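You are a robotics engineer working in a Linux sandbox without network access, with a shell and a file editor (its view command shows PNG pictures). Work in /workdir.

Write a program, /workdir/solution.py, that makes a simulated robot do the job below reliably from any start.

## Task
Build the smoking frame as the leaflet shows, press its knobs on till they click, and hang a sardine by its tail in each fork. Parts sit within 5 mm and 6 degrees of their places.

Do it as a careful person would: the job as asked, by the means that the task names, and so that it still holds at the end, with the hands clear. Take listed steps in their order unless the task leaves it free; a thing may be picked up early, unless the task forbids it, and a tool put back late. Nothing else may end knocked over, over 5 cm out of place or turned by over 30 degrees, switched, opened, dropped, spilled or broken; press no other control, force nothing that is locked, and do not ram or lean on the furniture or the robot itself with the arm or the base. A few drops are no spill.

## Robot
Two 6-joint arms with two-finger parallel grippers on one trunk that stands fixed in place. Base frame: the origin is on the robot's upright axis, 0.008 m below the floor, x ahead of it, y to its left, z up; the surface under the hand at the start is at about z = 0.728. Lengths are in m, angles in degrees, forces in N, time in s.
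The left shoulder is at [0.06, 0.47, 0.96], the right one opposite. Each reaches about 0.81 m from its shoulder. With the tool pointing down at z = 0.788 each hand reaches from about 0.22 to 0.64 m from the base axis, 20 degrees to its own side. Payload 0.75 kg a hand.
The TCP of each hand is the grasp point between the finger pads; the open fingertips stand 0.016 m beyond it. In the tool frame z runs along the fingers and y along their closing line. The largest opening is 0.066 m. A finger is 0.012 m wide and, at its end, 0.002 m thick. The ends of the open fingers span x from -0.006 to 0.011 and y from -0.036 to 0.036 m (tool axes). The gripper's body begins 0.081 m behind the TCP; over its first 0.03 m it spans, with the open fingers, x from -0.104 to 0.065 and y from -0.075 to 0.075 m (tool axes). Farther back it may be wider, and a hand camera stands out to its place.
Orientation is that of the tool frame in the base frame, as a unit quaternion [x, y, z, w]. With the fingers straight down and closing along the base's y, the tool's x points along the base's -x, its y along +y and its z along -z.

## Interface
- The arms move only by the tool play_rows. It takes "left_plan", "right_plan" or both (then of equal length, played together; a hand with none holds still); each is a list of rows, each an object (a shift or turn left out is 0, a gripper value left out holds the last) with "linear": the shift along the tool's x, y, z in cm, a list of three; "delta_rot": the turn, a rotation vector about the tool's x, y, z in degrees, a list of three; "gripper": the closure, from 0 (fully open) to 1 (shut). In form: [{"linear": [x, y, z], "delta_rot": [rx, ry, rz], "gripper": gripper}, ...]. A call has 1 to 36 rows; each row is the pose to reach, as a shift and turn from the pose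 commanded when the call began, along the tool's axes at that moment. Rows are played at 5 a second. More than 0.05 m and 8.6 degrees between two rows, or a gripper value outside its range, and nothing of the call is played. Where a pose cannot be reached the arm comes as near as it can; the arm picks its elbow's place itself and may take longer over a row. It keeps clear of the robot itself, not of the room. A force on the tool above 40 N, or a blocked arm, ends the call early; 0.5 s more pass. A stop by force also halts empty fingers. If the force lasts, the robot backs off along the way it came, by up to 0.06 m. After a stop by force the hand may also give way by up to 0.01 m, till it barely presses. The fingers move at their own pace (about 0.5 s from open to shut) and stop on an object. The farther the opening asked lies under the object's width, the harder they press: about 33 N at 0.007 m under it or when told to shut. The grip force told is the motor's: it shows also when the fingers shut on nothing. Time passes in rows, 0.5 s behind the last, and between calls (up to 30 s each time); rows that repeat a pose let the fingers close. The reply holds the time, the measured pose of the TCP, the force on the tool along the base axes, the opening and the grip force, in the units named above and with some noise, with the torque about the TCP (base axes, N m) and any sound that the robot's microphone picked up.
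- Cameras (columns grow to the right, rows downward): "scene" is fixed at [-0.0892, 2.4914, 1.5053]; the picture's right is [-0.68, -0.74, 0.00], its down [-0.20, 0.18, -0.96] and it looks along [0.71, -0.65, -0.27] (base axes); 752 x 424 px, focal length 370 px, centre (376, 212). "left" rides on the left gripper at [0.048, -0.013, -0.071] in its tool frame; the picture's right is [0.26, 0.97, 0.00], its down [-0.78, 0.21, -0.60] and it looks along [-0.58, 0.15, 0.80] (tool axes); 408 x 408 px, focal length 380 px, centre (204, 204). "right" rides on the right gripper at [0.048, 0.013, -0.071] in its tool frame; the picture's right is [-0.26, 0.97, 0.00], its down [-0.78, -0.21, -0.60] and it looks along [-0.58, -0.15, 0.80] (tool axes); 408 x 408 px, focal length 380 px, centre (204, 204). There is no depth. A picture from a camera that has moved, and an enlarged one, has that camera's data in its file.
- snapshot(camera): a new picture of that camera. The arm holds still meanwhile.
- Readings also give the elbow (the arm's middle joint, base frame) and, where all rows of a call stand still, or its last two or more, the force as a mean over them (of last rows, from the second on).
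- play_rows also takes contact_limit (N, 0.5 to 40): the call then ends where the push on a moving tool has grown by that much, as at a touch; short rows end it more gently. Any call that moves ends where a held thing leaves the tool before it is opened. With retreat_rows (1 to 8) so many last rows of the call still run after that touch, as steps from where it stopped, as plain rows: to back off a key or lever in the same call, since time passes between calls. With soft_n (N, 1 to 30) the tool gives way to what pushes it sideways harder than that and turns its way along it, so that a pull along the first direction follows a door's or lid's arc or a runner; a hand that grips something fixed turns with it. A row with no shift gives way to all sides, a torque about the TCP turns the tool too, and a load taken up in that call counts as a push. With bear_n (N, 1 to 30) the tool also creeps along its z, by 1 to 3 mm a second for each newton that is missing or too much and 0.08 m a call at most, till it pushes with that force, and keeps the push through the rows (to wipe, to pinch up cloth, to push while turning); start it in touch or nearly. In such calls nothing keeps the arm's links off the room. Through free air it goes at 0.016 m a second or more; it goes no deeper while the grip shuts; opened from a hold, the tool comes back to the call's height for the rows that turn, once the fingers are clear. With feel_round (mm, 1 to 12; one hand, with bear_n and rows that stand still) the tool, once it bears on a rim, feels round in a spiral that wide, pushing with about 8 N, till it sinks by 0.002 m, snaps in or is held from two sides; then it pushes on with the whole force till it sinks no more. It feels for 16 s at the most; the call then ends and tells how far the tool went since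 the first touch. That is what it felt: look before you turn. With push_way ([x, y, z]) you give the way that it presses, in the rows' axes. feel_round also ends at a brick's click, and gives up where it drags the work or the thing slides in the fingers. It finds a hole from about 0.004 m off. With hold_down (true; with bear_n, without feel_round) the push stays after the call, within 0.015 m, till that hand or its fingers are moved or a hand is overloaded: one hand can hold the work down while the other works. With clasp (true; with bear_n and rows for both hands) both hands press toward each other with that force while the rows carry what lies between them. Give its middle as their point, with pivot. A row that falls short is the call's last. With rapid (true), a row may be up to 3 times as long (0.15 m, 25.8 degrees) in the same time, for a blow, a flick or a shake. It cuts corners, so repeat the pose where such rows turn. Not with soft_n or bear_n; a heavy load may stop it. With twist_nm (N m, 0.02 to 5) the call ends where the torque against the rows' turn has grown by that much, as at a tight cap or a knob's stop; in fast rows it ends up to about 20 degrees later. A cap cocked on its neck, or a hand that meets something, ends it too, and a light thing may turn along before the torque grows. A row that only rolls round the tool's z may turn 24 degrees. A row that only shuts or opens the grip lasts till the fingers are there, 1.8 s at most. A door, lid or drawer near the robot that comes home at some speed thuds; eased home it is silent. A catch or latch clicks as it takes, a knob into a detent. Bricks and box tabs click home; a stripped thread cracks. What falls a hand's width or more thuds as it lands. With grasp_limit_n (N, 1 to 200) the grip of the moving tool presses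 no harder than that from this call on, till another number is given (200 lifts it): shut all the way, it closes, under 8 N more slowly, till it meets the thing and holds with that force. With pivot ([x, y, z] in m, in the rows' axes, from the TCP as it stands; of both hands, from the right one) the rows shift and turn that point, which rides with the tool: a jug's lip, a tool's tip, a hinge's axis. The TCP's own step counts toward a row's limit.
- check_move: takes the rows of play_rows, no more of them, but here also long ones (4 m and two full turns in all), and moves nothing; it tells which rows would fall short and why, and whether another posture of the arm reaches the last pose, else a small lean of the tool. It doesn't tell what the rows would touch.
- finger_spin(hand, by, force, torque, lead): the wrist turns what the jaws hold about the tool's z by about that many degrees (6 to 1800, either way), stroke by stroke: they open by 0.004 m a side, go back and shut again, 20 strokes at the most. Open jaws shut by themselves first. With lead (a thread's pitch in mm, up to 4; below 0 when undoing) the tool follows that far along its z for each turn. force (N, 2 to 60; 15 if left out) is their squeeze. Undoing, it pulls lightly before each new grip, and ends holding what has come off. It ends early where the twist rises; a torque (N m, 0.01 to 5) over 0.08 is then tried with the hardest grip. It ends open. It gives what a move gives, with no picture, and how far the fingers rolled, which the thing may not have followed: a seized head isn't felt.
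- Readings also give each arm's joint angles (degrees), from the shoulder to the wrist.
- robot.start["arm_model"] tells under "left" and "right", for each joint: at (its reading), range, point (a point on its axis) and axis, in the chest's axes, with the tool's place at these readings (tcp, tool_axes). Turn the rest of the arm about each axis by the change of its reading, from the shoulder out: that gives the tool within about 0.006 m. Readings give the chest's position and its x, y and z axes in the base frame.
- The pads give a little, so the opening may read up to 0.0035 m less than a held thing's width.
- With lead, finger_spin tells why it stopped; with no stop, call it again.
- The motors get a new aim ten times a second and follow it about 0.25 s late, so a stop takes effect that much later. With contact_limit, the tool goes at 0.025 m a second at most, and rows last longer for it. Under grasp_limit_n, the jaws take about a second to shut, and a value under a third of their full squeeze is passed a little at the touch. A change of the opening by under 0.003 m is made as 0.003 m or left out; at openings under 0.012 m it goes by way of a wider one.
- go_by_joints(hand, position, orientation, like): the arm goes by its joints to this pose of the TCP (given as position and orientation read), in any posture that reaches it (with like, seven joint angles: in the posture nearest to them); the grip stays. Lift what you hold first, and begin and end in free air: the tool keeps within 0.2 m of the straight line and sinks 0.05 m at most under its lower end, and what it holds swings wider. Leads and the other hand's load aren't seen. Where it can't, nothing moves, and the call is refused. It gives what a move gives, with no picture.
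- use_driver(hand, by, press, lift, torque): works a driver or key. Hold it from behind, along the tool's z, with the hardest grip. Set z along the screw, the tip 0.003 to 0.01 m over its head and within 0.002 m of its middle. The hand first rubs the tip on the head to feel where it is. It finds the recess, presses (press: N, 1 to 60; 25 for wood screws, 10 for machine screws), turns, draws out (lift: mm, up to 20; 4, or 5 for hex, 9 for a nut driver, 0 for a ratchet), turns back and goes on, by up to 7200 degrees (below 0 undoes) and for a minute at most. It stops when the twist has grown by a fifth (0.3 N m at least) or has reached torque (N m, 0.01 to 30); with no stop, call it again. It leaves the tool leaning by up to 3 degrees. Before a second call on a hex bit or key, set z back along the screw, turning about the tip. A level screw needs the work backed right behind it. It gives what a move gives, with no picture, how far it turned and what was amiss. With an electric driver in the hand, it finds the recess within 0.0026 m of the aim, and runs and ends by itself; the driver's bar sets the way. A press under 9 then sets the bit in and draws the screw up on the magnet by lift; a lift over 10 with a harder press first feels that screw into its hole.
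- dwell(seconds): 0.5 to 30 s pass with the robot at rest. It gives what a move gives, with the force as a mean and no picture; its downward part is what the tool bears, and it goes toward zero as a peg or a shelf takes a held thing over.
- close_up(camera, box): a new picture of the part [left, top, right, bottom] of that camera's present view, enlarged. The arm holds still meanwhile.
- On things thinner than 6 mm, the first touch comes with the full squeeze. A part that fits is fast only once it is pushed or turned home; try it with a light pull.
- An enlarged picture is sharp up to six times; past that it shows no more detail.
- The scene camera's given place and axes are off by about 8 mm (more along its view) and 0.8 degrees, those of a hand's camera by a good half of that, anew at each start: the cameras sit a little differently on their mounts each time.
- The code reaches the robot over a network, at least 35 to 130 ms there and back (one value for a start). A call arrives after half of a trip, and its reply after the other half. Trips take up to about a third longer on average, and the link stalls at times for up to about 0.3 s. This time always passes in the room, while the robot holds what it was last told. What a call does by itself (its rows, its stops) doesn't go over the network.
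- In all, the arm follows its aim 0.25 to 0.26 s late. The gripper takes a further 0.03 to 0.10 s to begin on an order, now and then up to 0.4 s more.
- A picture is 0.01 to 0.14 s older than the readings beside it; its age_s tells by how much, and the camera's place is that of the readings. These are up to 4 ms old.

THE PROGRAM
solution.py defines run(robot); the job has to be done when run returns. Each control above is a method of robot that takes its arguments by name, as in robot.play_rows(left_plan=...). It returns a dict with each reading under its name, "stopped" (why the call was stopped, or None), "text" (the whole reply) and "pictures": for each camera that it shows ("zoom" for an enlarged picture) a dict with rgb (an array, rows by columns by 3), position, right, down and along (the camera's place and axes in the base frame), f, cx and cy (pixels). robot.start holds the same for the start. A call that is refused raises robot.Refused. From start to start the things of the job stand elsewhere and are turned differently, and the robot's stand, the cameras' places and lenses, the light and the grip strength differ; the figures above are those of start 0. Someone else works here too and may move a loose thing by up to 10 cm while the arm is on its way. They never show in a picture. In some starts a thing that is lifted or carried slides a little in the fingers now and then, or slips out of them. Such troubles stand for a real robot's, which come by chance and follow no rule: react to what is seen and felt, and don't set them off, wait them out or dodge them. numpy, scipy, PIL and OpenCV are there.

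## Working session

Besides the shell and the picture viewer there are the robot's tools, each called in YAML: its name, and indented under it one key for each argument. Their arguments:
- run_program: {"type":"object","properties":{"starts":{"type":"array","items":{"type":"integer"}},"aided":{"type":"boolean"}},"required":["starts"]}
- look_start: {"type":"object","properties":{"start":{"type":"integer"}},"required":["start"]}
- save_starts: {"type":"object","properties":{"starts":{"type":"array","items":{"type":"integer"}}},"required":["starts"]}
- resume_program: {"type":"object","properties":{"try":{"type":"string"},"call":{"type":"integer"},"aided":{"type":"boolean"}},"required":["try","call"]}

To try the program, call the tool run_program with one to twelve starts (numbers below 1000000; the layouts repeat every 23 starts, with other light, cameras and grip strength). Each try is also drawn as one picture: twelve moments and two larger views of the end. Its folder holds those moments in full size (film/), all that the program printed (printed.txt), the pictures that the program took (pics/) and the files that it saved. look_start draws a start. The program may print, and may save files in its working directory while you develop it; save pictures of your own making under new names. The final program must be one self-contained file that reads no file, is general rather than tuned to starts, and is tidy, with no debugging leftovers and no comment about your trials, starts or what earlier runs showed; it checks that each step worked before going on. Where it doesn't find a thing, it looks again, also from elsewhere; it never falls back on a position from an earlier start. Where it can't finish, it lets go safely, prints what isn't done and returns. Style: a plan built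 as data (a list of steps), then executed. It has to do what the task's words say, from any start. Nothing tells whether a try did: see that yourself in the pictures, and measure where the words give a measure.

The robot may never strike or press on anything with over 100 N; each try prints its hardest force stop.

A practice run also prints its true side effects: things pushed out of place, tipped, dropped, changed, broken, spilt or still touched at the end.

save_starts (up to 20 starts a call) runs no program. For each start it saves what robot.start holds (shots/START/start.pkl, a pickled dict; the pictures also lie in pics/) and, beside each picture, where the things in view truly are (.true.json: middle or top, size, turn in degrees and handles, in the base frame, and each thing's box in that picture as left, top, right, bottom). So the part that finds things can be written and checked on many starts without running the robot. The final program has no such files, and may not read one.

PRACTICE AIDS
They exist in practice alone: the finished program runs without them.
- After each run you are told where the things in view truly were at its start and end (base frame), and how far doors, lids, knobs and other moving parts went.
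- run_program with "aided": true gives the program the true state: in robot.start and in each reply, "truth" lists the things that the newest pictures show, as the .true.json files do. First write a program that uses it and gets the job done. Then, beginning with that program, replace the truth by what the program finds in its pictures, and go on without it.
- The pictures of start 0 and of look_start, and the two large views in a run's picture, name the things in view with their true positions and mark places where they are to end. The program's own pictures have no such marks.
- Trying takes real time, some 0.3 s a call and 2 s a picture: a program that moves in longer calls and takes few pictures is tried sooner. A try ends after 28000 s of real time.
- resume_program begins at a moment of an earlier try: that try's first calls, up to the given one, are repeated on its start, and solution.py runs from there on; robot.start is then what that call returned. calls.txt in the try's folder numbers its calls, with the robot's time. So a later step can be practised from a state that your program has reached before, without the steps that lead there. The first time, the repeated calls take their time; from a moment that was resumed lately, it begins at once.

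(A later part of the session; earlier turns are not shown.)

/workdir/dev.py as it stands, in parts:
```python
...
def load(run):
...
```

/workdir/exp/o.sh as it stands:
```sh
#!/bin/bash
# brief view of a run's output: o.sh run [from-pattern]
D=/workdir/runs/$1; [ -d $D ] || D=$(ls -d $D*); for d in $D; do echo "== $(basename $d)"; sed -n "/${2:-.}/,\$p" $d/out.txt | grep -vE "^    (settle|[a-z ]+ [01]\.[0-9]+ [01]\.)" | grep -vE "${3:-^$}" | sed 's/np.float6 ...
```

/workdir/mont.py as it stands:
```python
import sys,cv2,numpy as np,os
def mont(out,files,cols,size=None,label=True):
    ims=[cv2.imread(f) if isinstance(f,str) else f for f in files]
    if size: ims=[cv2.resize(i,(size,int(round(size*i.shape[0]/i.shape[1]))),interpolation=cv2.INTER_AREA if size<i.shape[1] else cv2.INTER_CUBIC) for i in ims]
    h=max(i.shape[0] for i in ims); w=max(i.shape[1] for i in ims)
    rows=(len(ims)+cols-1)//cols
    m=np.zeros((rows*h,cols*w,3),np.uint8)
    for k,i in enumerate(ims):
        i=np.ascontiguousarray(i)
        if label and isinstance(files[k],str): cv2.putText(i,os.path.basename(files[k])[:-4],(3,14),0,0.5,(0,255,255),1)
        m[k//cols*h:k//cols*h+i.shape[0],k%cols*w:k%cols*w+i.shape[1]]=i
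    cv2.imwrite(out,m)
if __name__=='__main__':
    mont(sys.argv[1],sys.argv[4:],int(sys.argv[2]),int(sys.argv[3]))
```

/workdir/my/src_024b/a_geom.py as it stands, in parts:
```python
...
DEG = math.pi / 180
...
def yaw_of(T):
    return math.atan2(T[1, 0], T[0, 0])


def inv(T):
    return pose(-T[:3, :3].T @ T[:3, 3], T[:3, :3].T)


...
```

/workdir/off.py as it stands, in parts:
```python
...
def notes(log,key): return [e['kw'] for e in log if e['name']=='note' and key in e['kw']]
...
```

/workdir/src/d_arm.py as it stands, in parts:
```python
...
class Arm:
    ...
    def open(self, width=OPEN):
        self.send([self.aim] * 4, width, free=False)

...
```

View /workdir/my/b.png

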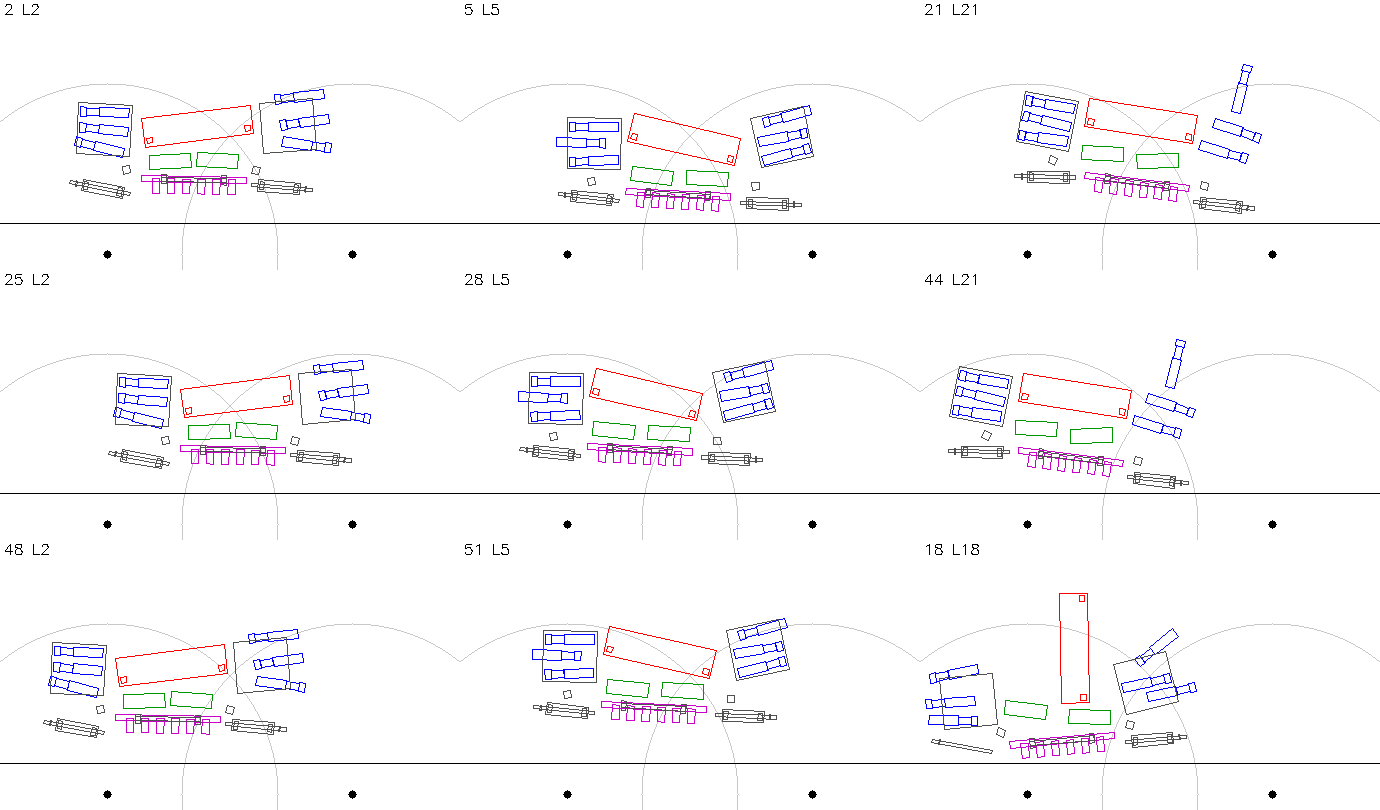

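run_program:
  starts: [49,13,18,9,15,16,0,3,4,6,10,22]
  aided: true

```text
start 49: the program ran to its end; ended at 2399 s after 1005 calls; force stops 0; side effects: none; picture: runs/025_start49/film.png
truly, at the start (base frame, m): frame base middle [0.525, -0.001, 0.735], turned -92.0 degrees; frame post middle [0.316, 0.362, 0.734], turned -8.0 degrees; drip trough middle [0.409, 0.106, 0.728], turned -88.0 degrees; frame post middle [0.269, -0.334, 0.734], turned -171.0 degrees; drip trough middle [0.39, -0.115, 0.728], turned 78.0 degrees; fork bar middle [0.299, 0.002, 0.736], turned -93.0 degrees; brined sardine middle [0.467, 0.369, 0.735], turned 79.0 degrees; brined sardine middle [0.531, 0.353, 0.735], turned 74.0 degrees; brined sardine middle [0.595, 0.338, 0.735], turned 77.0 degrees; brined sardine middle [0.416, -0.348, 0.735], turned -92.0 degrees; brined sardine middle [0.554, -0.38, 0.735], turned 104.0 degrees; brined sardine middle [0.695, -0.335, 0.725], turned -75.0 degrees; lock knob middle [0.368, 0.276, 0.732], turned -92.0 degrees; lock knob middle [0.346, -0.265, 0.732], turned 147.0 degrees; bar rest middle [0.32, 0.0, 0.723], turned -93.0 degrees; post cradle middle [0.313, 0.35, 0.725], turned -98.0 degrees
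truly, at the end (base frame, m): frame base middle [0.491, 0.0, 0.735], turned -82.0 degrees; frame post middle [0.494, 0.193, 0.842], turned 171.0 degrees; drip trough middle [0.471, 0.083, 0.736], turned -82.0 degrees; frame post middle [0.548, -0.183, 0.842], turned 8.0 degrees; drip trough middle [0.492, -0.086, 0.736], turned 98.0 degrees; fork bar middle [0.498, 0.001, 0.94], turned -82.0 degrees; brined sardine middle [0.487, 0.146, 0.871], turned 0.0 degrees; brined sardine middle [0.496, 0.089, 0.871], turned 11.0 degrees; brined sardine middle [0.504, 0.031, 0.871], turned 10.0 degrees; brined sardine middle [0.529, -0.141, 0.871], turned 14.0 degrees; brined sardine middle [0.52, -0.083, 0.871], turned 2.0 degrees; brined sardine middle [0.509, -0.026, 0.871], turned 5.0 degrees; lock knob middle [0.493, 0.192, 0.958], turned -172.0 degrees; lock knob middle [0.546, -0.184, 0.958], turned 82.0 degrees

start 13: the simulator could not run this start; take another

start 18: the program ran to its end; ended at 7870 s after 2379 calls; force stops 0; side effects: none; picture: runs/025_start18/film.png
truly, at the start (base frame, m): frame base middle [0.622, 0.29, 0.747], turned -179.0 degrees; frame post middle [0.244, 0.722, 0.747], turned -11.0 degrees; drip trough middle [0.386, 0.478, 0.741], turned -97.0 degrees; frame post middle [0.272, -0.023, 0.747], turned -175.0 degrees; drip trough middle [0.358, 0.232, 0.741], turned -92.0 degrees; fork bar middle [0.246, 0.336, 0.749], turned -85.0 degrees; brined sardine middle [0.344, 0.756, 0.748], turned -91.0 degrees; brined sardine middle [0.413, 0.768, 0.748], turned 94.0 degrees; brined sardine middle [0.523, 0.754, 0.741], turned 101.0 degrees; brined sardine middle [0.454, -0.084, 0.748], turned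 -78.0 degrees; brined sardine middle [0.488, 0.013, 0.748], turned -78.0 degrees; brined sardine middle [0.624, -0.025, 0.741], turned 129.0 degrees; lock knob middle [0.298, 0.572, 0.744], turned -108.0 degrees; lock knob middle [0.327, 0.076, 0.744], turned -104.0 degrees; post cradle middle [0.27, -0.01, 0.738], turned -85.0 degrees; brining board middle [0.488, 0.015, 0.734], turned -76.0 degrees
truly, at the end (base frame, m): frame base middle [0.622, 0.29, 0.747], turned -179.0 degrees; frame post middle [0.244, 0.722, 0.747], turned -11.0 degrees; drip trough middle [0.386, 0.478, 0.741], turned -97.0 degrees; frame post middle [0.272, -0.023, 0.747], turned -175.0 degrees; drip trough middle [0.358, 0.232, 0.741], turned -92.0 degrees; fork bar middle [0.246, 0.336, 0.749], turned -85.0 degrees; brined sardine middle [0.344, 0.756, 0.748], turned -91.0 degrees; brined sardine middle [0.413, 0.768, 0.748], turned 94.0 degrees; brined sardine middle [0.523, 0.754, 0.741], turned 101.0 degrees; brined sardine middle [0.454, -0.084, 0.748], turned -78.0 degrees; brined sardine middle [0.488, 0.013, 0.748], turned -78.0 degrees; brined sardine middle [0.624, -0.025, 0.741], turned 129.0 degrees; lock knob middle [0.298, 0.572, 0.744], turned -108.0 degrees

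start 9: the simulator could not run this start; take another

start 15: the program ran to its end; ended at 1264 s after 442 calls; force stops 0; side effects: none; picture: runs/025_start15/film.png
truly, at the start (base frame, m): frame base middle [0.532, -0.014, 0.737], turned -83.0 degrees; frame post middle [0.285, 0.334, 0.736], turned 6.0 degrees; drip trough middle [0.412, 0.073, 0.731], turned -87.0 degrees; frame post middle [0.324, -0.399, 0.736], turned -171.0 degrees; drip trough middle [0.412, -0.129, 0.731], turned -95.0 degrees; fork bar middle [0.312, -0.02, 0.738], turned -87.0 degrees; brined sardine middle [0.404, 0.338, 0.738], turned 94.0 degrees; brined sardine middle [0.492, 0.339, 0.738], turned 88.0 degrees; brined sardine middle [0.603, 0.351, 0.73], turned 91.0 degrees; brined sardine middle [0.467, -0.359, 0.738], turned -84.0 degrees; brined sardine middle [0.533, -0.356, 0.738], turned -89.0 degrees; brined sardine middle [0.748, -0.313, 0.728], turned 116.0 degrees; lock knob middle [0.349, 0.241, 0.734], turned -95.0 degrees; lock knob middle [0.381, -0.273, 0.734], turned -119.0 degrees; brining board middle [0.533, -0.354, 0.724], turned -87.0 degrees; post cradle middle [0.321, -0.386, 0.728], turned -81.0 degrees
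truly, at the end (base frame, m): frame base middle [0.497, 0.021, 0.737], turned -90.0 degrees; frame post middle [0.285, 0.334, 0.736], turned 6.0 degrees; drip trough middle [0.411, 0.073, 0.731], turned -88.0 degrees; drip trough middle [0.41, -0.129, 0.731], turned -93.0 degrees; fork bar middle [0.312, -0.02, 0.738], turned -87.0 degrees; brined sardine middle [0.404, 0.338, 0.738], turned 94.0 degrees; brined sardine middle [0.492, 0.339, 0.738], turned 88.0 degrees; brined sardine middle [0.603, 0.351, 0.73], turned 91.0 degrees; brined sardine middle [0.467, -0.359, 0.738], turned -84.0 degrees; brined sardine middle [0.533, -0.356, 0.738], turned -89.0 degrees; brined sardine middle [0.748, -0.313, 0.728], turned 116.0 degrees; lock knob middle [0.349, 0.241, 0.734], turned -95.0 degrees; lock knob middle [0.381, -0.273, 0.734], turned -119.0 degrees

start 16: the simulator could not run this start; take another

start 0: the program did not end by itself; ended at 283 s after 116 calls; force stops 0; side effects: none; picture: runs/025_start0/film.png
truly, at the start (base frame, m): frame base middle [0.599, 0.221, 0.746], turned -98.0 degrees; frame post middle [0.359, 0.571, 0.746], turned -10.0 degrees; drip trough middle [0.484, 0.319, 0.74], turned -93.0 degrees; frame post middle [0.328, -0.104, 0.746], turned 177.0 degrees; drip trough middle [0.425, 0.102, 0.74], turned -86.0 degrees; fork bar middle [0.338, 0.234, 0.748], turned -93.0 degrees; brined sardine middle [0.48, 0.675, 0.747], turned 76.0 degrees; brined sardine middle [0.567, 0.595, 0.747], turned 88.0 degrees; brined sardine middle [0.633, 0.596, 0.747], turned 91.0 degrees; brined sardine middle [0.511, -0.182, 0.747], turned -72.0 degrees; brined sardine middle [0.575, -0.166,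 0.747], turned -77.0 degrees; brined sardine middle [0.708, -0.14, 0.741], turned -165.0 degrees; lock knob middle [0.49, 0.434, 0.743], turned 166.0 degrees; lock knob middle [0.398, -0.019, 0.743], turned -99.0 degrees; post cradle middle [0.356, 0.559, 0.737], turned -100.0 degrees; bar rest middle [0.358, 0.233, 0.735], turned -93.0 degrees
truly, at the end (base frame, m): frame base middle [0.599, 0.221, 0.746], turned -98.0 degrees; frame post middle [0.359, 0.571, 0.746], turned -10.0 degrees; drip trough middle [0.484, 0.319, 0.74], turned -93.0 degrees; frame post middle [0.328, -0.104, 0.746], turned 177.0 degrees; drip trough middle [0.425, 0.102, 0.74], turned -86.0 degrees; fork bar middle [0.338, 0.234, 0.748], turned -93.0 degrees; brined sardine middle [0.48, 0.675, 0.747], turned 76.0 degrees; brined sardine middle [0.567, 0.595, 0.747], turned 88.0 degrees; brined sardine middle [0.633, 0.596, 0.747], turned 91.0 degrees; brined sardine middle [0.511, -0.182, 0.747], turned -72.0 degrees; brined sardine middle [0.575, -0.166, 0.747], turned -77.0 degrees; brined sardine middle [0.708, -0.14, 0.741], turned -165.0 degrees; lock knob middle [0.49, 0.434, 0.743], turned 166.0 degrees; lock knob middle [0.398, -0.019, 0.743], turned -99.0 degrees; brining board middle [0.574, -0.164, 0.733], turned -75.0 degrees

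start 3: the simulator could not run this start; take another

start 4: the simulator could not run this start; take another

start 6: the simulator could not run this start; take another

start 10: the simulator could not run this start; take another

start 22: the program ran to its end; ended at 713 s after 279 calls; force stops 0; side effects: none; picture: runs/025_start22/film.png
truly, at the start (base frame, m): frame base middle [0.675, -0.181, 0.736], turned -19.0 degrees; frame post middle [0.334, 0.34, 0.736], turned -11.0 degrees; drip trough middle [0.461, 0.08, 0.73], turned -175.0 degrees; frame post middle [0.267, -0.428, 0.736], turned 172.0 degrees; drip trough middle [0.405, -0.17, 0.73], turned -102.0 degrees; fork bar middle [0.308, -0.038, 0.738], turned -96.0 degrees; brined sardine middle [0.569, 0.261, 0.737], turned 85.0 degrees; brined sardine middle [0.635, 0.257, 0.737], turned 88.0 degrees; brined sardine middle [0.403, -0.417, 0.737], turned -96.0 degrees; brined sardine middle [0.468, -0.427, 0.737], turned -101.0 degrees; brined sardine middle [0.638, -0.43, 0.727], turned 87.0 degrees; lock knob middle [0.401, 0.268, 0.733], turned -68.0 degrees; lock knob middle [0.343, -0.306, 0.733], turned -92.0 degrees; bar rest middle [0.328, -0.04, 0.725], turned -96.0 degrees; post cradle middle [0.268, -0.415, 0.727], turned -98.0 degrees; brining board middle [0.468, -0.426, 0.723], turned -99.0 degrees
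truly, at the end (base frame, m): frame base middle [0.6, -0.091, 0.736], turned -25.0 degrees; frame post middle [0.441, 0.017, 0.843], turned 145.0 degrees; drip trough middle [0.461, 0.08, 0.73], turned -175.0 degrees; frame post middle [0.267, -0.428, 0.736], turned 172.0 degrees; drip trough middle [0.405, -0.17, 0.73], turned -102.0 degrees; fork bar middle [0.308, -0.038, 0.738], turned -96.0 degrees; brined sardine middle [0.509, 0.311, 0.737], turned -87.0 degrees; brined sardine middle [0.569, 0.261, 0.737], turned 85.0 degrees; brined sardine middle [0.635, 0.257, 0.737], turned 88.0 degrees; brined sardine middle [0.403, -0.417, 0.737], turned -96.0 degrees; brined sardine middle [0.468, -0.427, 0.737], turned -101.0 degrees; brined sardine middle [0.638, -0.43, 0.727], turned 87.0 degrees
```

```bash
cd /workdir; free -m; cat /sys/fs/cgroup/memory.max /sys/fs/cgroup/memory.peak /sys/fs/cgroup/memory.events 2>/dev/null; df -h /workdir /tmp | cat; ls -la runs/025*/ | head -70; cat runs/025_start0/printed.txt | tail; tail -n 3 runs/025*/out.txt; ps aux | head -20; cp -r src my/src_025
```

```text
               total        used        free      shared  buff/cache   available
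Mem:            3987         412        3363          13         472        3574
Swap:              0           0           0
Filesystem      Size  Used Avail Use% Mounted on
/dev/vda        252G  3.8G   78G   5% /
/dev/vda        252G  3.8G   78G   5% /
runs/025_start0/:
total 1408
drwxr-xr-x  4 agent agent    4096 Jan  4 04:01 .
drwxr-xr-x 52 agent agent    4096 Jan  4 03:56 ..
-rw-r--r--  1 agent agent    2419 Jan  1  1970 calls.txt
drwxr-xr-x  2 agent agent    4096 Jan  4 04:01 film
-rw-r--r--  1 agent agent 1275792 Jan  1  1970 film.png
-rw-r--r--  1 agent agent     284 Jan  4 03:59 out.txt
drwxr-xr-x  2 agent agent    4096 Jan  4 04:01 pics
-rw-r--r--  1 agent agent       0 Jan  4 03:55 printed.txt
-rw-r--r--  1 agent agent  136584 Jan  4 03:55 solution.py

runs/025_start10/:
total 164
drwxr-xr-x  4 agent agent   4096 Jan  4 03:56 .
drwxr-xr-x 52 agent agent   4096 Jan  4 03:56 ..
drwxr-xr-x  2 agent agent  12288 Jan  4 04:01 .link
-rw-r--r--  1 agent agent    158 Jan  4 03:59 out.txt
drwxr-xr-x  2 agent agent   4096 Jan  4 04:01 pics
-rw-r--r--  1 agent agent      0 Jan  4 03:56 printed.txt
-rw-r--r--  1 agent agent 136584 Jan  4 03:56 solution.py

runs/025_start13/:
total 156
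drwxr-xr-x  4 agent agent   4096 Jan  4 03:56 .
drwxr-xr-x 52 agent agent   4096 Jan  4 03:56 ..
drwxr-xr-x  2 agent agent   4096 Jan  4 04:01 .link
-rw-r--r--  1 agent agent    158 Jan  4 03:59 out.txt
drwxr-xr-x  2 agent agent   4096 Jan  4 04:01 pics
-rw-r--r--  1 agent agent      0 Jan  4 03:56 printed.txt
-rw-r--r--  1 agent agent 136584 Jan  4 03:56 solution.py

runs/025_start15/:
total 15620
drwxr-xr-x  4 agent agent     4096 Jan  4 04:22 .
drwxr-xr-x 52 agent agent     4096 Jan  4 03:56 ..
-rw-r--r--  1 agent agent     9520 Jan  1  1970 calls.txt
drwxr-xr-x  2 agent agent     4096 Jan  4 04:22 film
-rw-r--r--  1 agent agent  1431053 Jan  1  1970 film.png
-rw-r--r--  1 agent agent 12379589 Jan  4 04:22 imgs.pkl
-rw-r--r--  1 agent agent  1984739 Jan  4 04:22 log.pkl
-rw-r--r--  1 agent agent     7122 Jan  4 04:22 out.txt
drwxr-xr-x  2 agent agent    20480 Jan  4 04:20 pics
-rw-r--r--  1 agent agent        0 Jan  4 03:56 printed.txt
-rw-r--r--  1 agent agent   136584 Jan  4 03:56 solution.py

runs/025_start16/:
total 164
drwxr-xr-x  4 agent agent   4096 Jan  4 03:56 .
drwxr-xr-x 52 agent agent   4096 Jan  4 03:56 ..
drwxr-xr-x  2 agent agent  12288 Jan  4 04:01 .link
-rw-r--r--  1 agent agent    158 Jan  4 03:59 out.txt
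drwxr-xr-x  2 agent agent   4096 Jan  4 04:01 pics
-rw-r--r--  1 agent agent      0 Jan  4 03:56 printed.txt
-rw-r--r--  1 agent agent 136584 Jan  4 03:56 solution.py

runs/025_start18/:
total 69844
drwxr-xr-x  4 agent agent     4096 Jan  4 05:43 .
drwxr-xr-x 52 agent agent     4096 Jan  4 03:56 ..
-rw-r--r--  1 agent agent    54690 Jan  1  1970 calls.txt
drwxr-xr-x  2 agent agent     4096 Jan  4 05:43 film
-rw-r--r--  1 agent agent  1525176 Jan  1  1970 film.png
-rw-r--r--  1 agent agent 58949761 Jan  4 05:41 imgs.pkl
-rw-r--r--  1 agent agent 10738395 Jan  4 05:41 log.pkl
-rw-r--r--  1 agent agent    13229 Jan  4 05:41 out.txt
drwxr-xr-x  2 agent agent    69632 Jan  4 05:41 pics
-rw-r--r--  1 agent agent        0 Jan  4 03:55 printed.txt
-rw-r--r--  1 agent agent   136584 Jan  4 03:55 solution.py

==> runs/025_start0/out.txt <==
    board 0.95 0.0 [ 0.581  -0.1622  0.7306]
    board 0.83 0.0 [0.5676 0.5962 0.7285]
    board 0.49 0.6 [0.6597 0.5961 0.7276]

==> runs/025_start10/out.txt <==
[0.1 0.3 0.7 0.9 0.5 0.6 0.4 0.6 0.8 0.3 0.6 0.6 0.3 0.7 0.2 0.3 0.4 0.3 0.5 0.7 0.4 0.4 0.1 0.1] [ 0.6149 -0.2135  0.7262] -86.95328983875537
  sweep 19 130

==> runs/025_start13/out.txt <==
[0.5 0.4 0.9 0.3 0.9 0.8 0.2 0.7 0.5 0.3 0.8 1.  0.5 0.5 2.6 0.4 1.1 0.6 0.5 0.4 0.6 0.6 0.5 0.5] [ 0.5111 -0.0042  0.7154] -97.31521737829343
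  sweep 18 115

==> runs/025_start15/out.txt <==
Not done: the sardine at -29 mm along the frame
Not done: the sardine at +29 mm along the frame
Not done: the last look at the sardines

==> runs/025_start16/out.txt <==
[0.4 0.6 0.6 0.7 0.5 0.2 0.6 0.4 0.7 0.5 0.6 0.6 0.8 1.  0.9 0.4 0.7 1.5 0.9 0.7 1.3 0.9 0.4 0.7] [ 0.5377 -0.0159  0.7094] -85.84373151093705
  sweep 19 127

==> runs/025_start18/out.txt <==
Not done: the sardine at -29 mm along the frame
Not done: the sardine at +29 mm along the frame
Not done: the last look at the sardines

==> runs/025_start22/out.txt <==
Not done: the sardine at -29 mm along the frame
Not done: the sardine at +29 mm along the frame
Not done: the last look at the sardines

==> runs/025_start3/out.txt <==
[0.2 0.4 0.8 0.5 0.6 0.8 0.3 0.7 0.6 0.7 0.4 0.7 0.7 0.4 0.2 0.4 0.6 0.6 0.2 0.6 0.4 0.6 0.5 0.3] [ 0.5769 -0.0452  0.7212] -90.96414576176754
  sweep 19 125

==> runs/025_start4/out.txt <==
[0.3 0.6 0.4 0.2 0.5 0.2 0.3 0.3 0.3 0.9 0.5 0.3 0.6 0.7 0.4 0.6 0.3 0.5 0.9 0.7 0.6 0.5 0.6 0.5] [ 0.5354 -0.0705  0.7191] -95.69875869842524
  sweep 19 122

==> runs/025_start49/out.txt <==
    fit 1002 sardine [ 0.1 -0.1 -0.6 -2.3 -0.1 -3.3] 0.76
  sits [ 0.1 -0.1 -0.6 -2.3 -0.1 -3.3]
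END 1005 cpu 332

==> runs/025_start6/out.txt <==
    board 0.91 0.0 [ 0.6124 -0.3719  0.7265]
    board 0.5 0.6 [0.6237 0.3452 0.7264]
    board 0.37 0.8 [ 0.6436 -0.3641  0.7266]

==> runs/025_start9/out.txt <==
    board 0.96 0.0 [0.6433 0.279  0.7203]
    board 0.95 0.0 [ 0.5989 -0.4394  0.7198]
    board 0.54 0.8 [0.677  0.2752 0.7213]
USER       PID %CPU %MEM    VSZ   RSS TTY      STAT START   TIME COMMAND
root         1  0.4  0.3  66984 14244 ?        S<Ll Jan03   1:58 /process_api --firecracker-init --addr 0.0.0.0:2024 --max-ws-buffer-size 32768 --block-local-connections --log-vsock-port 5002 --control-vsock-port 5001 --listen-vsock-port 2024 --tcp-readiness-only --auth-required
root         2  0.0  0.0      0     0 ?        S    Jan03   0:00 [kthreadd]
root         3  0.0  0.0      0     0 ?        S    Jan03   0:00 [pool_workqueue_release]
root         4  0.0  0.0      0     0 ?        I<   Jan03   0:00 [kworker/R-rcu_gp]
root         5  0.0  0.0      0     0 ?        I<   Jan03   0:00 [kworker/R-sync_wq]
root         6  0.0  0.0      0     0 ?        I<   Jan03   0:00 [kworker/R-kvfree_rcu_reclaim]
root         7  0.0  0.0      0     0 ?        I<   Jan03   0:00 [kworker/R-slub_flushwq]
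root         8  0.0  0.0      0     0 ?        I<   Jan03   0:00 [kworker/R-netns]
root        10  0.0  0.0      0     0 ?        I<   Jan03   0:00 [kworker/0:0H-events_highpri]
root        13  0.0  0.0      0     0 ?        I<   Jan03   0:00 [kworker/R-mm_percpu_wq]
root        14  0.0  0.0      0     0 ?        S    Jan03   0:00 [ksoftirqd/0]
root        15  0.0  0.0      0     0 ?        I    Jan03   0:06 [rcu_preempt]
root        16  0.0  0.0      0     0 ?        S    Jan03   0:00 [rcu_exp_par_gp_kthread_worker/0]
root        17  0.0  0.0      0     0 ?        S    Jan03   0:00 [rcu_exp_gp_kthread_worker]
root        18  0.0  0.0      0     0 ?        S    Jan03   0:00 [migration/0]
root        19  0.0  0.0      0     0 ?        I<   Jan03   0:00 [kworker/R-vmap_drain]
root        20  0.0  0.0      0     0 ?        I<   Jan03   0:00 [kworker/R-vmap_drain_helpers]
root        21  0.0  0.0      0     0 ?        S    Jan03   0:00 [cpuhp/0]
root        22  0.0  0.0      0     0 ?        S    Jan03   0:00 [cpuhp/1]
```

```bash
cd /workdir && (dmesg 2>/dev/null | grep -i "killed process" | tail -4 | cut -c1-200); exp/o.sh 025_start18 . "Not done" | head -50; exp/o.sh 025_start22 . "Not done|haul" | head -70
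```

```text
== 025_start18
[0.5 0.5 0.8 0.3 0.9 0.8 1. 0.8 0.3 0.5 1.1 0.5 0.9 1.4 0.5 0.5 1.5 0.4 1.2 0.6 1.1 0.4 0.2] [0.6152 0.2921 0.7272] -179.28953198783427
 sweep 19 116
 inspected 0.28 [ 0.3757 -0.1483 0.7262]
 inspected 0.49 [0.26 0.2236 0.7471]
 inspected 0.33 [0.2545 0.2235 0.7363]
 inspected 0.27 [0.2772 0.2243 0.7359]
 inspected 0.17 [0.8644 0.2253 0.7386]
 inspected 0.36 [0.2599 0.2245 0.7453]
 inspected 0.22 [0.2789 0.1525 0.7376]
 inspected 0.19 [0.2516 0.2141 0.7383]
 sweep 19 188
 inspected 0.44 [0.2594 0.2233 0.7461]
 inspected 0.27 [0.2768 0.2318 0.737 ]
 inspected 0.2 [0.2824 0.1903 0.7286]
 inspected 0.35 [0.2594 0.2235 0.7454]
 inspected 0.26 [0.2738 0.2286 0.7474]
 inspected 0.17 [0.2782 0.1531 0.738 ]
 inspected 0.15 [ 0.6584 -0.0745 0.7316]
 sweep 19 260
 inspected 0.28 [ 0.3747 -0.1486 0.7291]
 inspected 0.48 [0.2597 0.2235 0.7483]
 inspected 0.03 [ 0.2276 -0.234 0.733 ]
 inspected 0.16 [ 0.6564 -0.0765 0.7358]
the post at -190 try 1 call 285
 sweep 19 328
 inspected 0.14 [ 0.6417 -0.0536 0.7362]
 sweep 19 374
 sweep 19 414
 inspected 0.29 [ 0.3814 -0.148 0.7254]
 inspected 0.22 [0.832 0.2494 0.7344]
the post at -190: no post was at hand
the post at -190 try 2 call 423
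 sweep 19 462
 inspected 0.24 [ 0.3866 -0.1452 0.7233]
 inspected 0.19 [0.8356 0.2441 0.7441]
 sweep 19 512
 inspected 0.36 [ 0.3745 -0.1488 0.7241]
 inspected 0.18 [0.8312 0.2498 0.7349]
 sweep 19 562
 inspected 0.16 [0.8282 0.2514 0.7342]
the post at -190: no post was at hand
the post at -190 try 3 call 567
 sweep 19 606
 inspected 0.29 [ 0.3826 -0.1459 0.7236]
 inspected 0.14 [ 0.6415 -0.0525 0.7369]
 sweep 19 655
 inspected 0.13 [ 0.4644 -0.1559 0.746 ]
 inspected 0.09 [ 0.4596 -0.1602 0.7333]
 sweep 19 711
== 025_start22
[0.2 0.5 0.9 0.6 1.4 0.3 0.7 0.6 0.5 0.6 0.7 0.7 0.8 1.2 0.4 1.3 0.7 0.9 0.5 0.4 0.6 0.5 0.7 0.4] [ 0.6791 -0.1778 0.7163] -18.5687944222512
 sweep 19 123
 inspected 0.73 [0.3377 0.3463 0.7333]
 inspected 0.54 [ 0.272 -0.4307 0.7361]
the post at -190 try 1 call 133
 slide right base 82.7 [-190. 29. 35.] [-35. 0.] [ 33. 52. 75. 46. 36. -81.] call 133
 fit 135 base [ 0.1 0.6 0.1 0. -0. -0. ] 0.6
 shut 21.5
 slid [ 0.6631 -0.1114 0.7163] -34.82481032894549
the post at -190 try 2 call 155
 sweep 6 170
 slide left base 75.0 [-192. 31. 35.] [-35. 0.] [ 52. 58. 62. -38. 38. 65.] call 170
 fit 173 base [ 2.4 -0.6 -0.7 -0. 0. -0.1] 0.79
 shut 21.5
 slid [ 0.6242 -0.0996 0.717 ] -28.086615461772464
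the post at -190 try 3 call 187
 sweep 6 207
 slide left base 73.3 [-154. 20. 27.] [-30. 0.] [ 52. 59. 58. -22. 37. 40.] call 207
 fit 210 base [ 0.3 -0.8 0. -0. -0. -0.1] 0.68
 shut 2.9
 slid [ 0.6039 -0.0872 0.7169] -24.26546124338922
the post at -190 try 4 call 223
 sweep 6 237
 fit 240 post [-0.5 0.7 0.3 -0. 0. -0. ] 0.79
 shut 11.3
 put -190.0 left ((0.1), ([ 52., 38., 109., 11., -43., -6.])) call 244
 fit 255 anchor [ 0.5 1.7 -1.5 0. 0. -0.2] 0.58
 fit 255 post [ 2.1 1.5 -1.4 0.2 -0.1 -0.5] 0.71
 hover off 3.9 0.6
 lag -0.6 [-0.4 -0.5 0.6] [-2.8 2.5 0.9]
 lag -0.5 [ 0.1 -0.6 0.5] [-2.5 1.7 0.8]
 lag -0.4 [ 0.1 -1. 0.4] [-2.2 2.8 0.9]
 fit 266 anchor [ 0.9 1.3 -1.6 0. 0. -0.1] 0.56
 fit 266 post [ 0.3 0.6 0.3 0. -0.8 -0. ] 0.71
 end off 0.4 [0.9108 0.6004]
 fit 274 anchor [ 0. -0.1 0.3 -0. 0. 0.1] 0.73
 fit 274 post [-0.1 -0.1 1.4 -0.2 0.1 0. ] 0.71
 sits [-0.1 -0.1 1.4 -0.2 0.1 0. ]
the post at +190 try 1 call 274
the post at +190: no hand can bring it
the post at +190 try 2 call 274
the post at +190: no hand can bring it
the post at +190 try 3 call 274
the post at +190: no hand can bring it
the post at +190 try 4 call 274
the post at +190: no hand can bring it
the post at +190 try 5 call 274
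the post at +190: no hand can bring it
the post at +190 try 6 call 274
the post at +190: no hand can bring it
the post at +190 try 7 call 274
the post at +190: no hand can bring it
the post at +190 try 8 call 274
the post at +190: no hand can bring it
the post at +190 try 9 call 274
the post at +190: no hand can bring it
the post at +190 try 10 call 274
the post at +190: no hand can bring it
the post at +190 try 11 call 274
the post at +190: no hand can bring it
the post at +190 try 12 call 274
the post at +190: no hand can bring it
the post at +190 try 13 call 274
the post at +190: no hand can bring it
the post at +190 try 14 call 274
the post at +190: no hand can bring it
Giving up: the post at +190 was tried 14 times
END 279 cpu 147
```

```bash
cd /workdir && exp/o.sh 025_start15 . "Not done|haul" | head -70; exp/o.sh 025_start49 "the knob at" "Not done|lag|anchor" | head -75
```

```text
== 025_start15
[0.7 0.6 0.3 0.3 0.2 0.7 0.7 1.3 0.6 0.6 0.9 0.5 0.6 0.7 0.3 0.3 0.5 0.8 1. 0.7 0.7 0.7 0.7 0.4] [ 0.531 -0.0165 0.7168] -83.08927559922482
 sweep 19 113
 inspected 0.33 [ 0.4932 -0.3349 0.7244]
 inspected 0.25 [ 0.5096 -0.3792 0.7261]
 inspected 0.31 [ 0.5317 -0.3738 0.7326]
 inspected 0.37 [ 0.5348 -0.3389 0.7282]
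 sweep 19 166
 inspected 0.19 [ 0.4901 -0.3353 0.7244]
 inspected 0.36 [ 0.4898 -0.3804 0.7251]
 inspected 0.28 [ 0.5359 -0.3703 0.7344]
 inspected 0.41 [ 0.5352 -0.3393 0.7314]
 sweep 19 221
 inspected 0.4 [ 0.5046 -0.3349 0.7253]
 inspected 0.11 [ 0.491 -0.3746 0.7291]
 inspected 0.35 [ 0.5366 -0.339 0.7286]
 inspected 0.34 [ 0.5347 -0.3701 0.7324]
the post at -190 try 1 call 236
 sweep 19 279
 inspected 0.39 [ 0.5045 -0.3347 0.7261]
 inspected 0.29 [ 0.4908 -0.38 0.7239]
 inspected 0.25 [ 0.5359 -0.3599 0.7346]
 inspected 0.33 [ 0.5324 -0.3304 0.7353]
 sweep 19 335
 inspected 0.33 [ 0.4922 -0.3801 0.7241]
 inspected 0.34 [ 0.5355 -0.3321 0.7195]
 inspected 0.26 [ 0.5396 -0.3283 0.7267]
 inspected 0.56 [ 0.3209 -0.4033 0.7303]
 inspected 0.27 [ 0.5344 -0.3395 0.7323]
 sweep 19 395
 inspected 0.41 [ 0.5065 -0.3793 0.7257]
 inspected 0.13 [ 0.5075 -0.3411 0.732 ]
 inspected 0.41 [ 0.5357 -0.3377 0.7295]
 inspected 0.3 [ 0.5367 -0.3741 0.7312]
the post at -190: no post was at hand
the post at -190 try 2 call 409
 slide right base 20.7 [190. 32. 35.] [-20. 0.] [ 27. 50. 74. 5. 36. -12.] call 409
 fit 411 base [ 0.2 -0. -0.7 -0. -0. 0.3] 0.81
 shut 21.7
 slid [0.4841 0.016 0.7168] -87.98580916933435
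the post at -190 try 3 call 426
 sweep 6 441
the post at -190: no hand can bring it
the post at -190 try 4 call 441
the post at -190: no hand can bring it
the post at -190 try 5 call 441
the post at -190: no hand can bring it
the post at -190 try 6 call 441
the post at -190: no hand can bring it
the post at -190 try 7 call 441
the post at -190: no hand can bring it
the post at -190 try 8 call 441
the post at -190: no hand can bring it
the post at -190 try 9 call 441
the post at -190: no hand can bring it
the post at -190 try 10 call 441
the post at -190: no hand can bring it
the post at -190 try 11 call 441
the post at -190: no hand can bring it
the post at -190 try 12 call 441
the post at -190: no hand can bring it
the post at -190 try 13 call 441
the post at -190: no hand can bring it
the post at -190 try 14 call 441
the post at -190: no hand can bring it
Giving up: the post at -190 was tried 14 times
END 442 cpu 304
== 025_start49
the knob at -190 try 1 call 363
 fit 367 knob [-0. -0.3 0.1 0. -0. -0. ] 0.69
 shut 26.5
 put -190.0 left ((0.1), ([ 30., 22., 77., 3., 67., -11.])) call 373
 LOST base 381
 fit 388 post [-0. -0. 0. -0. -0.1 -0. ] 0.58
 fit 388 knob [ 1. -0. 0.5 0.3 -0.3 -0.1] 0.52
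 hover off 1.4 0.7
 fit 394 post [ 0. 0. -0.1 0. -0. -0. ] 0.66
 fit 394 knob [-0.1 0.2 0.1 -0.1 -0. 0. ] 0.63
 end off 1.1 [1.1044 0.3786]
 fit 400 post [-0. 0. 0. 0. -0. -0.] 0.55
 LOST knob 400
 fit 406 post [-0. -0. 0.1 0. -0. -0. ] 0.47
 LOST knob 406
 fit 410 post [ 0. -0. 0.1 0. 0. 0. ] 0.53
 fit 410 knob [ 0. -0.1 -1. 0.7 -0.3 0. ] 0.52
 sits [ 0. -0.1 -1. 0.7 -0.3 0. ]
the knob at +190 try 1 call 410
 fit 417 knob [ 0. 0.2 0.3 0. -0. -0.1] 0.81
 shut 26.5
 put 190.0 right ((0.1), ([ 29., 26., 73., 7., 51., -13.])) call 422
 fit 430 post [ 0. -0. -0. 0. -0. -0.] 0.66
 fit 430 knob [-0.9 -1. 0.7 -0.4 -0. 0.2] 0.63
 hover off 3.7 0.7
 fit 438 post [-0. 0.1 -0. -0. 0. -0. ] 0.53
 fit 438 knob [ 0.3 -0. -0.2 0. 0.1 -0. ] 0.57
 end off 1.2 [1.1961 0.1339]
 LOST base 446
 LOST post 449
 fit 449 knob [-0.3 -0.3 -1.4 0.1 -0.1 -0. ] 0.55
 sits [-0.3 -0.3 -1.4 0.1 -0.1 -0. ]
the press on the knob at -190 try 1 call 449
 press left 0.3 [ 31. 21. 74. 2. 70. -10.]
 fit 453 knob [ 1.6 -1.8 -0.2 -0. 0. 0.1] 0.73
 press 3 [-0. 0.8 -2.6 -0. 0.2 0.6] [ 3.3 -2.3 2. ]
 press 6 [ 1.4 0.3 -2.3 0.1 -0. 0.5] [ 2.3 -2.5 4.5]
 press 9 [ 1.2 0.5 -2.1 0.3 0.1 0. ] [ 4.1 -2.3 7.9]
 press 12 [ 2.5 -1.1 -2.3 0. -0.4 0. ] [-3.3 1.6 6.9]
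 press 15 [ 0.8 -1.4 -2.1 -0.1 -0.5 -0.1] [-3.8 2. 8.5]
 press 18 [-0.6 -1.1 -2.1 -0.4 -0.5 -0. ] [-2. 2.4 12.1]
 press 21 [-2.5 -0.5 -2. -0.2 0.1 -0. ] [ 2.4 -1.7 16. ]
 press 24 [-0. -1.7 -1.8 -0.1 0.1 -0.2] [ 1. -0.7 17.9]
the press on the knob at +190 try 1 call 468
 press right 0.9 [ 29. 25. 71. 6. 54. -13.]
 fit 472 knob [-0.4 -0.2 0.2 -0. -0. 0. ] 0.74
 press 3 [-1.1 0.1 -3. -0.3 0.3 -0. ] [-1.2 -2.5 2.8]
 press 6 [-0.2 -0.4 -2.8 -0.1 0.2 0.3] [ 0.4 -0.6 8.6]
 press 9 [ 1. -0.7 -3. -0.2 -0.1 0.3] [ 1.8 0.9 10.6]
 press 12 [ 1.7 -0.5 -2.8 -0. -0.2 0. ] [ 0.2 0.2 13.9]
 press 15 [ 2.5 -0.2 -3. 0.3 -0.3 -0.3] [-0.8 -0.5 17.6]
the sardine at -145 try 1 call 483
 fit 487 sardine [ 0.6 -1.5 0.2 -0. 0. -0.1] 0.81
 shut 34.3
 put -145 left ((0.4), ([ 57., 43., 103., 75., -69., -33.])) call 492
 fit 502 sardine [-3.4 -1.1 -0.5 -0.8 1.4 -4.9] 0.63
 hover off 4.0 5.3
 fit 513 sardine [ 2.6 2.3 -1.4 -2.1 -17.1 -1.2] 0.56
 end off 29.0 [ 6.3298 17.0456]
 fit 520 sardine [-0.5 -1.2 0.9 2.4 -0.6 4. ] 0.68
 hover off 6.1 17.5
 fit 527 sardine [ 1. 0.7 0.2 -0.5 0.2 -0.5] 0.78
 hover off 1.2 0.7
 fit 538 sardine [-0.7 0.1 -0.2 -0.1 -0.3 0.2] 0.69
 end off 1.3 [0.6733 0.5768]
 fit 550 sardine [-0.4 1. -0.4 -2.4 0.1 0.5] 0.77
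 sits [-0.4 1. -0.4 -2.4 0.1 0.5]
the sardine at +145 try 1 call 550
 fit 559 sardine [-0.1 0. -0. 0. 0. 0. ] 0.76
 shut 34.3
 put 145 right ((0.2), ([ 48., 43., 104., 48., -57., -24.])) call 563
 fit 573 sardine [-1.4 0.6 -0.4 -1. 0.8 0.3] 0.76
 hover off 1.7 1.5
 fit 587 sardine [ 0.4 0.1 0.4 -0.2 -0.1 0. ] 0.81
```

```bash
cd /workdir && for s in 15 18 22; do sed -n '2,/sweep.*[2-9][0-9][0-9]\|sweep 19 1[5-9]\|the post/p' runs/025_start$s/out.txt | grep -v "sardine" | tr -s ' ' | tr '\n' ';' | cut -c1-1900; echo; done; cat exp/pic.py; python3 exp/pic.py 025_start15 $(python3 - <<'E'
from dev import *
log,p=load('025_start15');print(*[e['kw']['sweep'] for e in log if e['name']=='note' and 'sweep' in e['kw']][0][:18:1][3:15])
E
)
```

```text
 sweep 19 113; board 0.97 0.0 [ 0.5304 -0.3559 0.719 ]; board 0.7 0.0 [0.4916 0.3356 0.72 ]; board 0.51 0.16 [0.389 0.3348 0.726 ]; fork bar 0.82 0.0 [ 0.3201 -0.0206 0.7375]; fork bar 0.66 0.85 [0.3173 0.0372 0.7374]; fork bar 0.54 0.85 [ 0.3227 -0.0784 0.7381]; trough 0.83 0.0 [0.4104 0.0711 0.7289]; trough 0.83 0.0 [ 0.4091 -0.1306 0.7291]; trough 0.48 0.0 [ 0.5016 -0.3367 0.723 ]; trough 0.4 0.0 [ 0.5017 -0.3811 0.7243]; cradle 0.55 0.0 [ 0.318 -0.3874 0.7187]; cradle 0.51 0.0 [ 0.4949 -0.3364 0.7285]; inspected 0.33 [ 0.4932 -0.3349 0.7244]; cradle 0.42 0.0 [ 0.4954 -0.3807 0.7297]; inspected 0.25 [ 0.5096 -0.3792 0.7261]; cradle 0.37 0.0 [0.4505 0.3132 0.7205]; post 0.5 0.0 [ 0.5367 -0.3746 0.7335]; inspected 0.31 [ 0.5317 -0.3738 0.7326]; post 0.46 0.0 [ 0.5362 -0.3432 0.7324]; inspected 0.37 [ 0.5348 -0.3389 0.7282]; post 0.4 0.0 [ 0.5361 -0.3222 0.733 ]; knob 0.74 0.0 [0.3486 0.2392 0.7325]; knob 0.64 0.0 [ 0.379 -0.2748 0.7334]; sweep 19 166;

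 sweep 19 116; inspected 0.28 [ 0.3757 -0.1483 0.7262]; fork bar 0.54 0.13 [0.2599 0.2233 0.7479]; inspected 0.49 [0.26 0.2236 0.7471]; fork bar 0.35 0.28 [0.2649 0.1656 0.7468]; trough 0.86 0.0 [0.3511 0.234 0.7377]; inspected 0.33 [0.2545 0.2235 0.7363]; inspected 0.27 [0.2772 0.2243 0.7359]; inspected 0.17 [0.8644 0.2253 0.7386]; inspected 0.36 [0.2599 0.2245 0.7453]; post 0.36 0.24 [ 0.4634 -0.1536 0.7419]; inspected 0.22 [0.2789 0.1525 0.7376]; inspected 0.19 [0.2516 0.2141 0.7383]; sweep 19 188;

 sweep 19 123; board 0.96 0.0 [ 0.4736 -0.4233 0.7205]; board 0.86 0.0 [0.5723 0.262 0.7193]; board 0.46 0.8 [0.6253 0.2594 0.7217]; fork bar 0.81 0.0 [ 0.3207 -0.0372 0.7368]; fork bar 0.59 0.85 [0.3267 0.0208 0.7378]; fork bar 0.46 0.85 [ 0.3141 -0.0946 0.7373]; trough 0.84 0.0 [0.4649 0.0823 0.7273]; trough 0.79 0.0 [ 0.409 -0.168 0.727]; cradle 0.61 0.0 [0.3329 0.3303 0.7189]; cradle 0.56 0.0 [ 0.2732 -0.4136 0.7191]; post 0.39 0.0 [0.336 0.3476 0.7287]; inspected 0.73 [0.3377 0.3463 0.7333]; post 0.38 0.0 [ 0.2709 -0.4305 0.7348]; inspected 0.54 [ 0.272 -0.4307 0.7361]; post 0.37 1.0 [ 0.2709 -0.4306 0.7348]; knob 0.68 0.0 [0.4038 0.2708 0.7325]; knob 0.62 0.0 [ 0.3479 -0.3038 0.7338];the post at -190 mm along the frame try 1 call 133;

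"""pic.py run n[:cam] ... : raw pictures"""
import sys; sys.path.insert(0,'/workdir')
from dev import *
import glob
out=[]
for a in sys.argv[1:]:
    if 'start' in a: I=pickle.load(open(glob.glob(f'/workdir/runs/{a}/**/imgs.pkl',recursive=True)[0],'rb'));continue
    n,_,c=a.partition(':')
    for (k,cam),b in I.items():
        if k==int(n) and (cam[0]==c or not c and cam!='scene'):
            im=cv2.imdecode(np.frombuffer(b,np.uint8),1)
            if cam=='scene': im=im[120:340,270:490]
            im=cv2.resize(im,(350,350),interpolation=cv2.INTER_AREA);cv2.putText(im,f'{n} {cam}',(3,16),0,.6,(255,255,0),2);out.append(im)
mont('/workdir/my/a.png',out,4)
```

View /workdir/my/a.png

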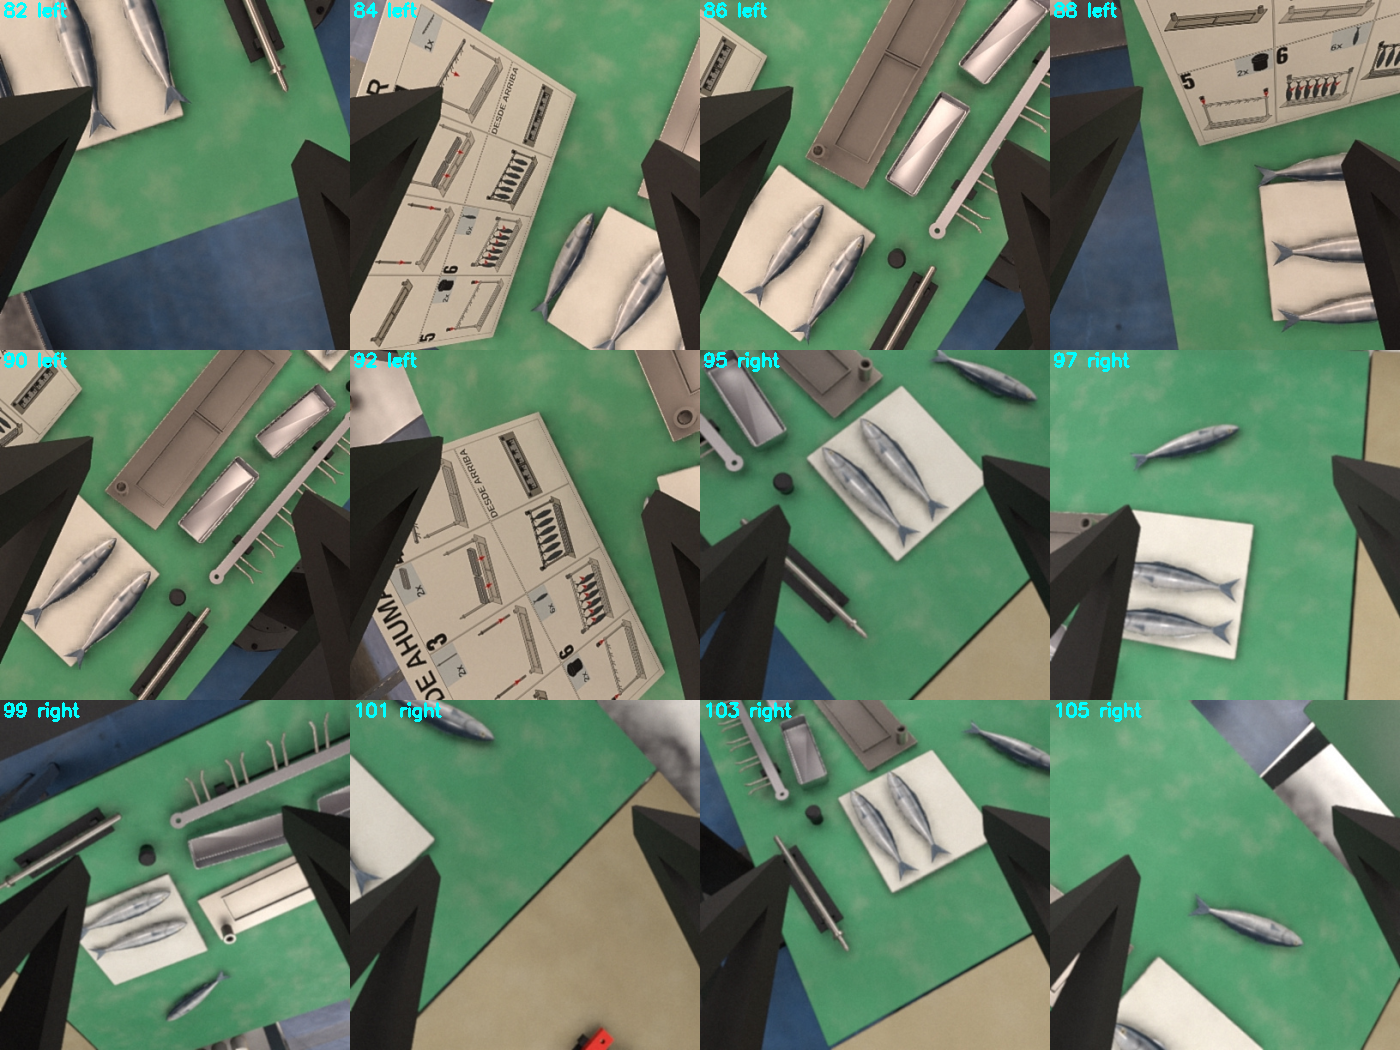

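```bash
cd /workdir && python3 - <<'E'
from off import *
for r in sorted(glob.glob('runs/02[2-5]*/log.pkl')):
    log=pickle.load(open(r,'rb'));n=notes(log,'mat')
    if n:
        F,H=n[0]['mat'];T=inv(F[0]);print(r[5:-8],T[:2,3],round(yaw_of(T)/DEG),H[0][:2]*2,[(k[:4],X[:2,3].round(2).tolist()) for k,X,_ in n[0]['state'] if k in('base','leaflet')])
E
```

```text
022_start1 [0.588 0.051] 88 [1.199 0.698] [('base', [0.53, 0.07]), ('leaf', [0.79, 0.24])]
022_start13 [0.539 0.003] 84 [1.199 0.697] [('base', [0.51, -0.0]), ('leaf', [0.78, 0.28])]
022_start7 [ 0.522 -0.079] 1 [0.699 1.2  ] [('base', [0.48, -0.09]), ('leaf', [0.72, 0.21])]
023_start1 [0.588 0.052] 88 [1.198 0.698] [('base', [0.53, 0.06]), ('leaf', [0.79, 0.24])]
023_start13 [0.541 0.003] 84 [1.197 0.698] [('base', [0.51, -0.0]), ('leaf', [0.78, 0.28])]
023_start19 [0.545 0.037] 90 [1.195 0.7  ] [('base', [0.49, 0.04]), ('leaf', [0.74, 0.31])]
023_start2 [0.598 0.13 ] 89 [1.197 0.698] [('base', [0.55, 0.12]), ('leaf', [0.79, 0.31])]
023_start37 [ 0.542 -0.013] 87 [1.198 0.697] [('base', [0.5, -0.01]), ('leaf', [0.77, 0.29])]
023_start7 [ 0.523 -0.079] 1 [0.698 1.199] [('base', [0.48, -0.09]), ('leaf', [0.72, 0.21])]
024_start1 [0.588 0.051] 88 [1.197 0.698] [('base', [0.53, 0.07]), ('leaf', [0.79, 0.24])]
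024_start13 [ 0.533 -0.08 ] 84 [1.031 0.697] [('base', [0.51, -0.0]), ('leaf', [0.78, 0.24])]
024_start18 [0.51  0.362] 5 [0.698 1.199] [('base', [0.62, 0.29]), ('leaf', [0.73, 0.67])]
024_start49 [ 0.574 -0.006] 88 [1.199 0.701] [('base', [0.53, 0.01]), ('leaf', [0.79, 0.32])]
024_start5 [0.54  0.031] 87 [1.198 0.701] [('base', [0.5, 0.02]), ('leaf', [0.77, 0.3])]
024_start7 [ 0.523 -0.079] 1 [0.698 1.198] [('base', [0.48, -0.09]), ('leaf', [0.72, 0.21])]
024_start9 [ 0.642 -0.091] 83 [1.198 0.699] [('base', [0.63, -0.09]), ('leaf', [0.88, 0.18])]
025_start15 [ 0.579 -0.009] 3 [0.697 1.198] [('base', [0.53, -0.02]), ('leaf', [0.78, 0.32])]
025_start18 [0.542 0.015] 5 [0.697 0.501] [('base', [0.62, 0.29]), ('leaf', [0.44, 0.01])]
025_start22 [ 0.58  -0.066] 84 [1.198 0.699] [('base', [0.68, -0.18]), ('leaf', [0.83, 0.25])]
025_start49 [ 0.575 -0.005] 88 [1.199 0.7  ] [('base', [0.53, 0.01]), ('leaf', [0.79, 0.32])]
```

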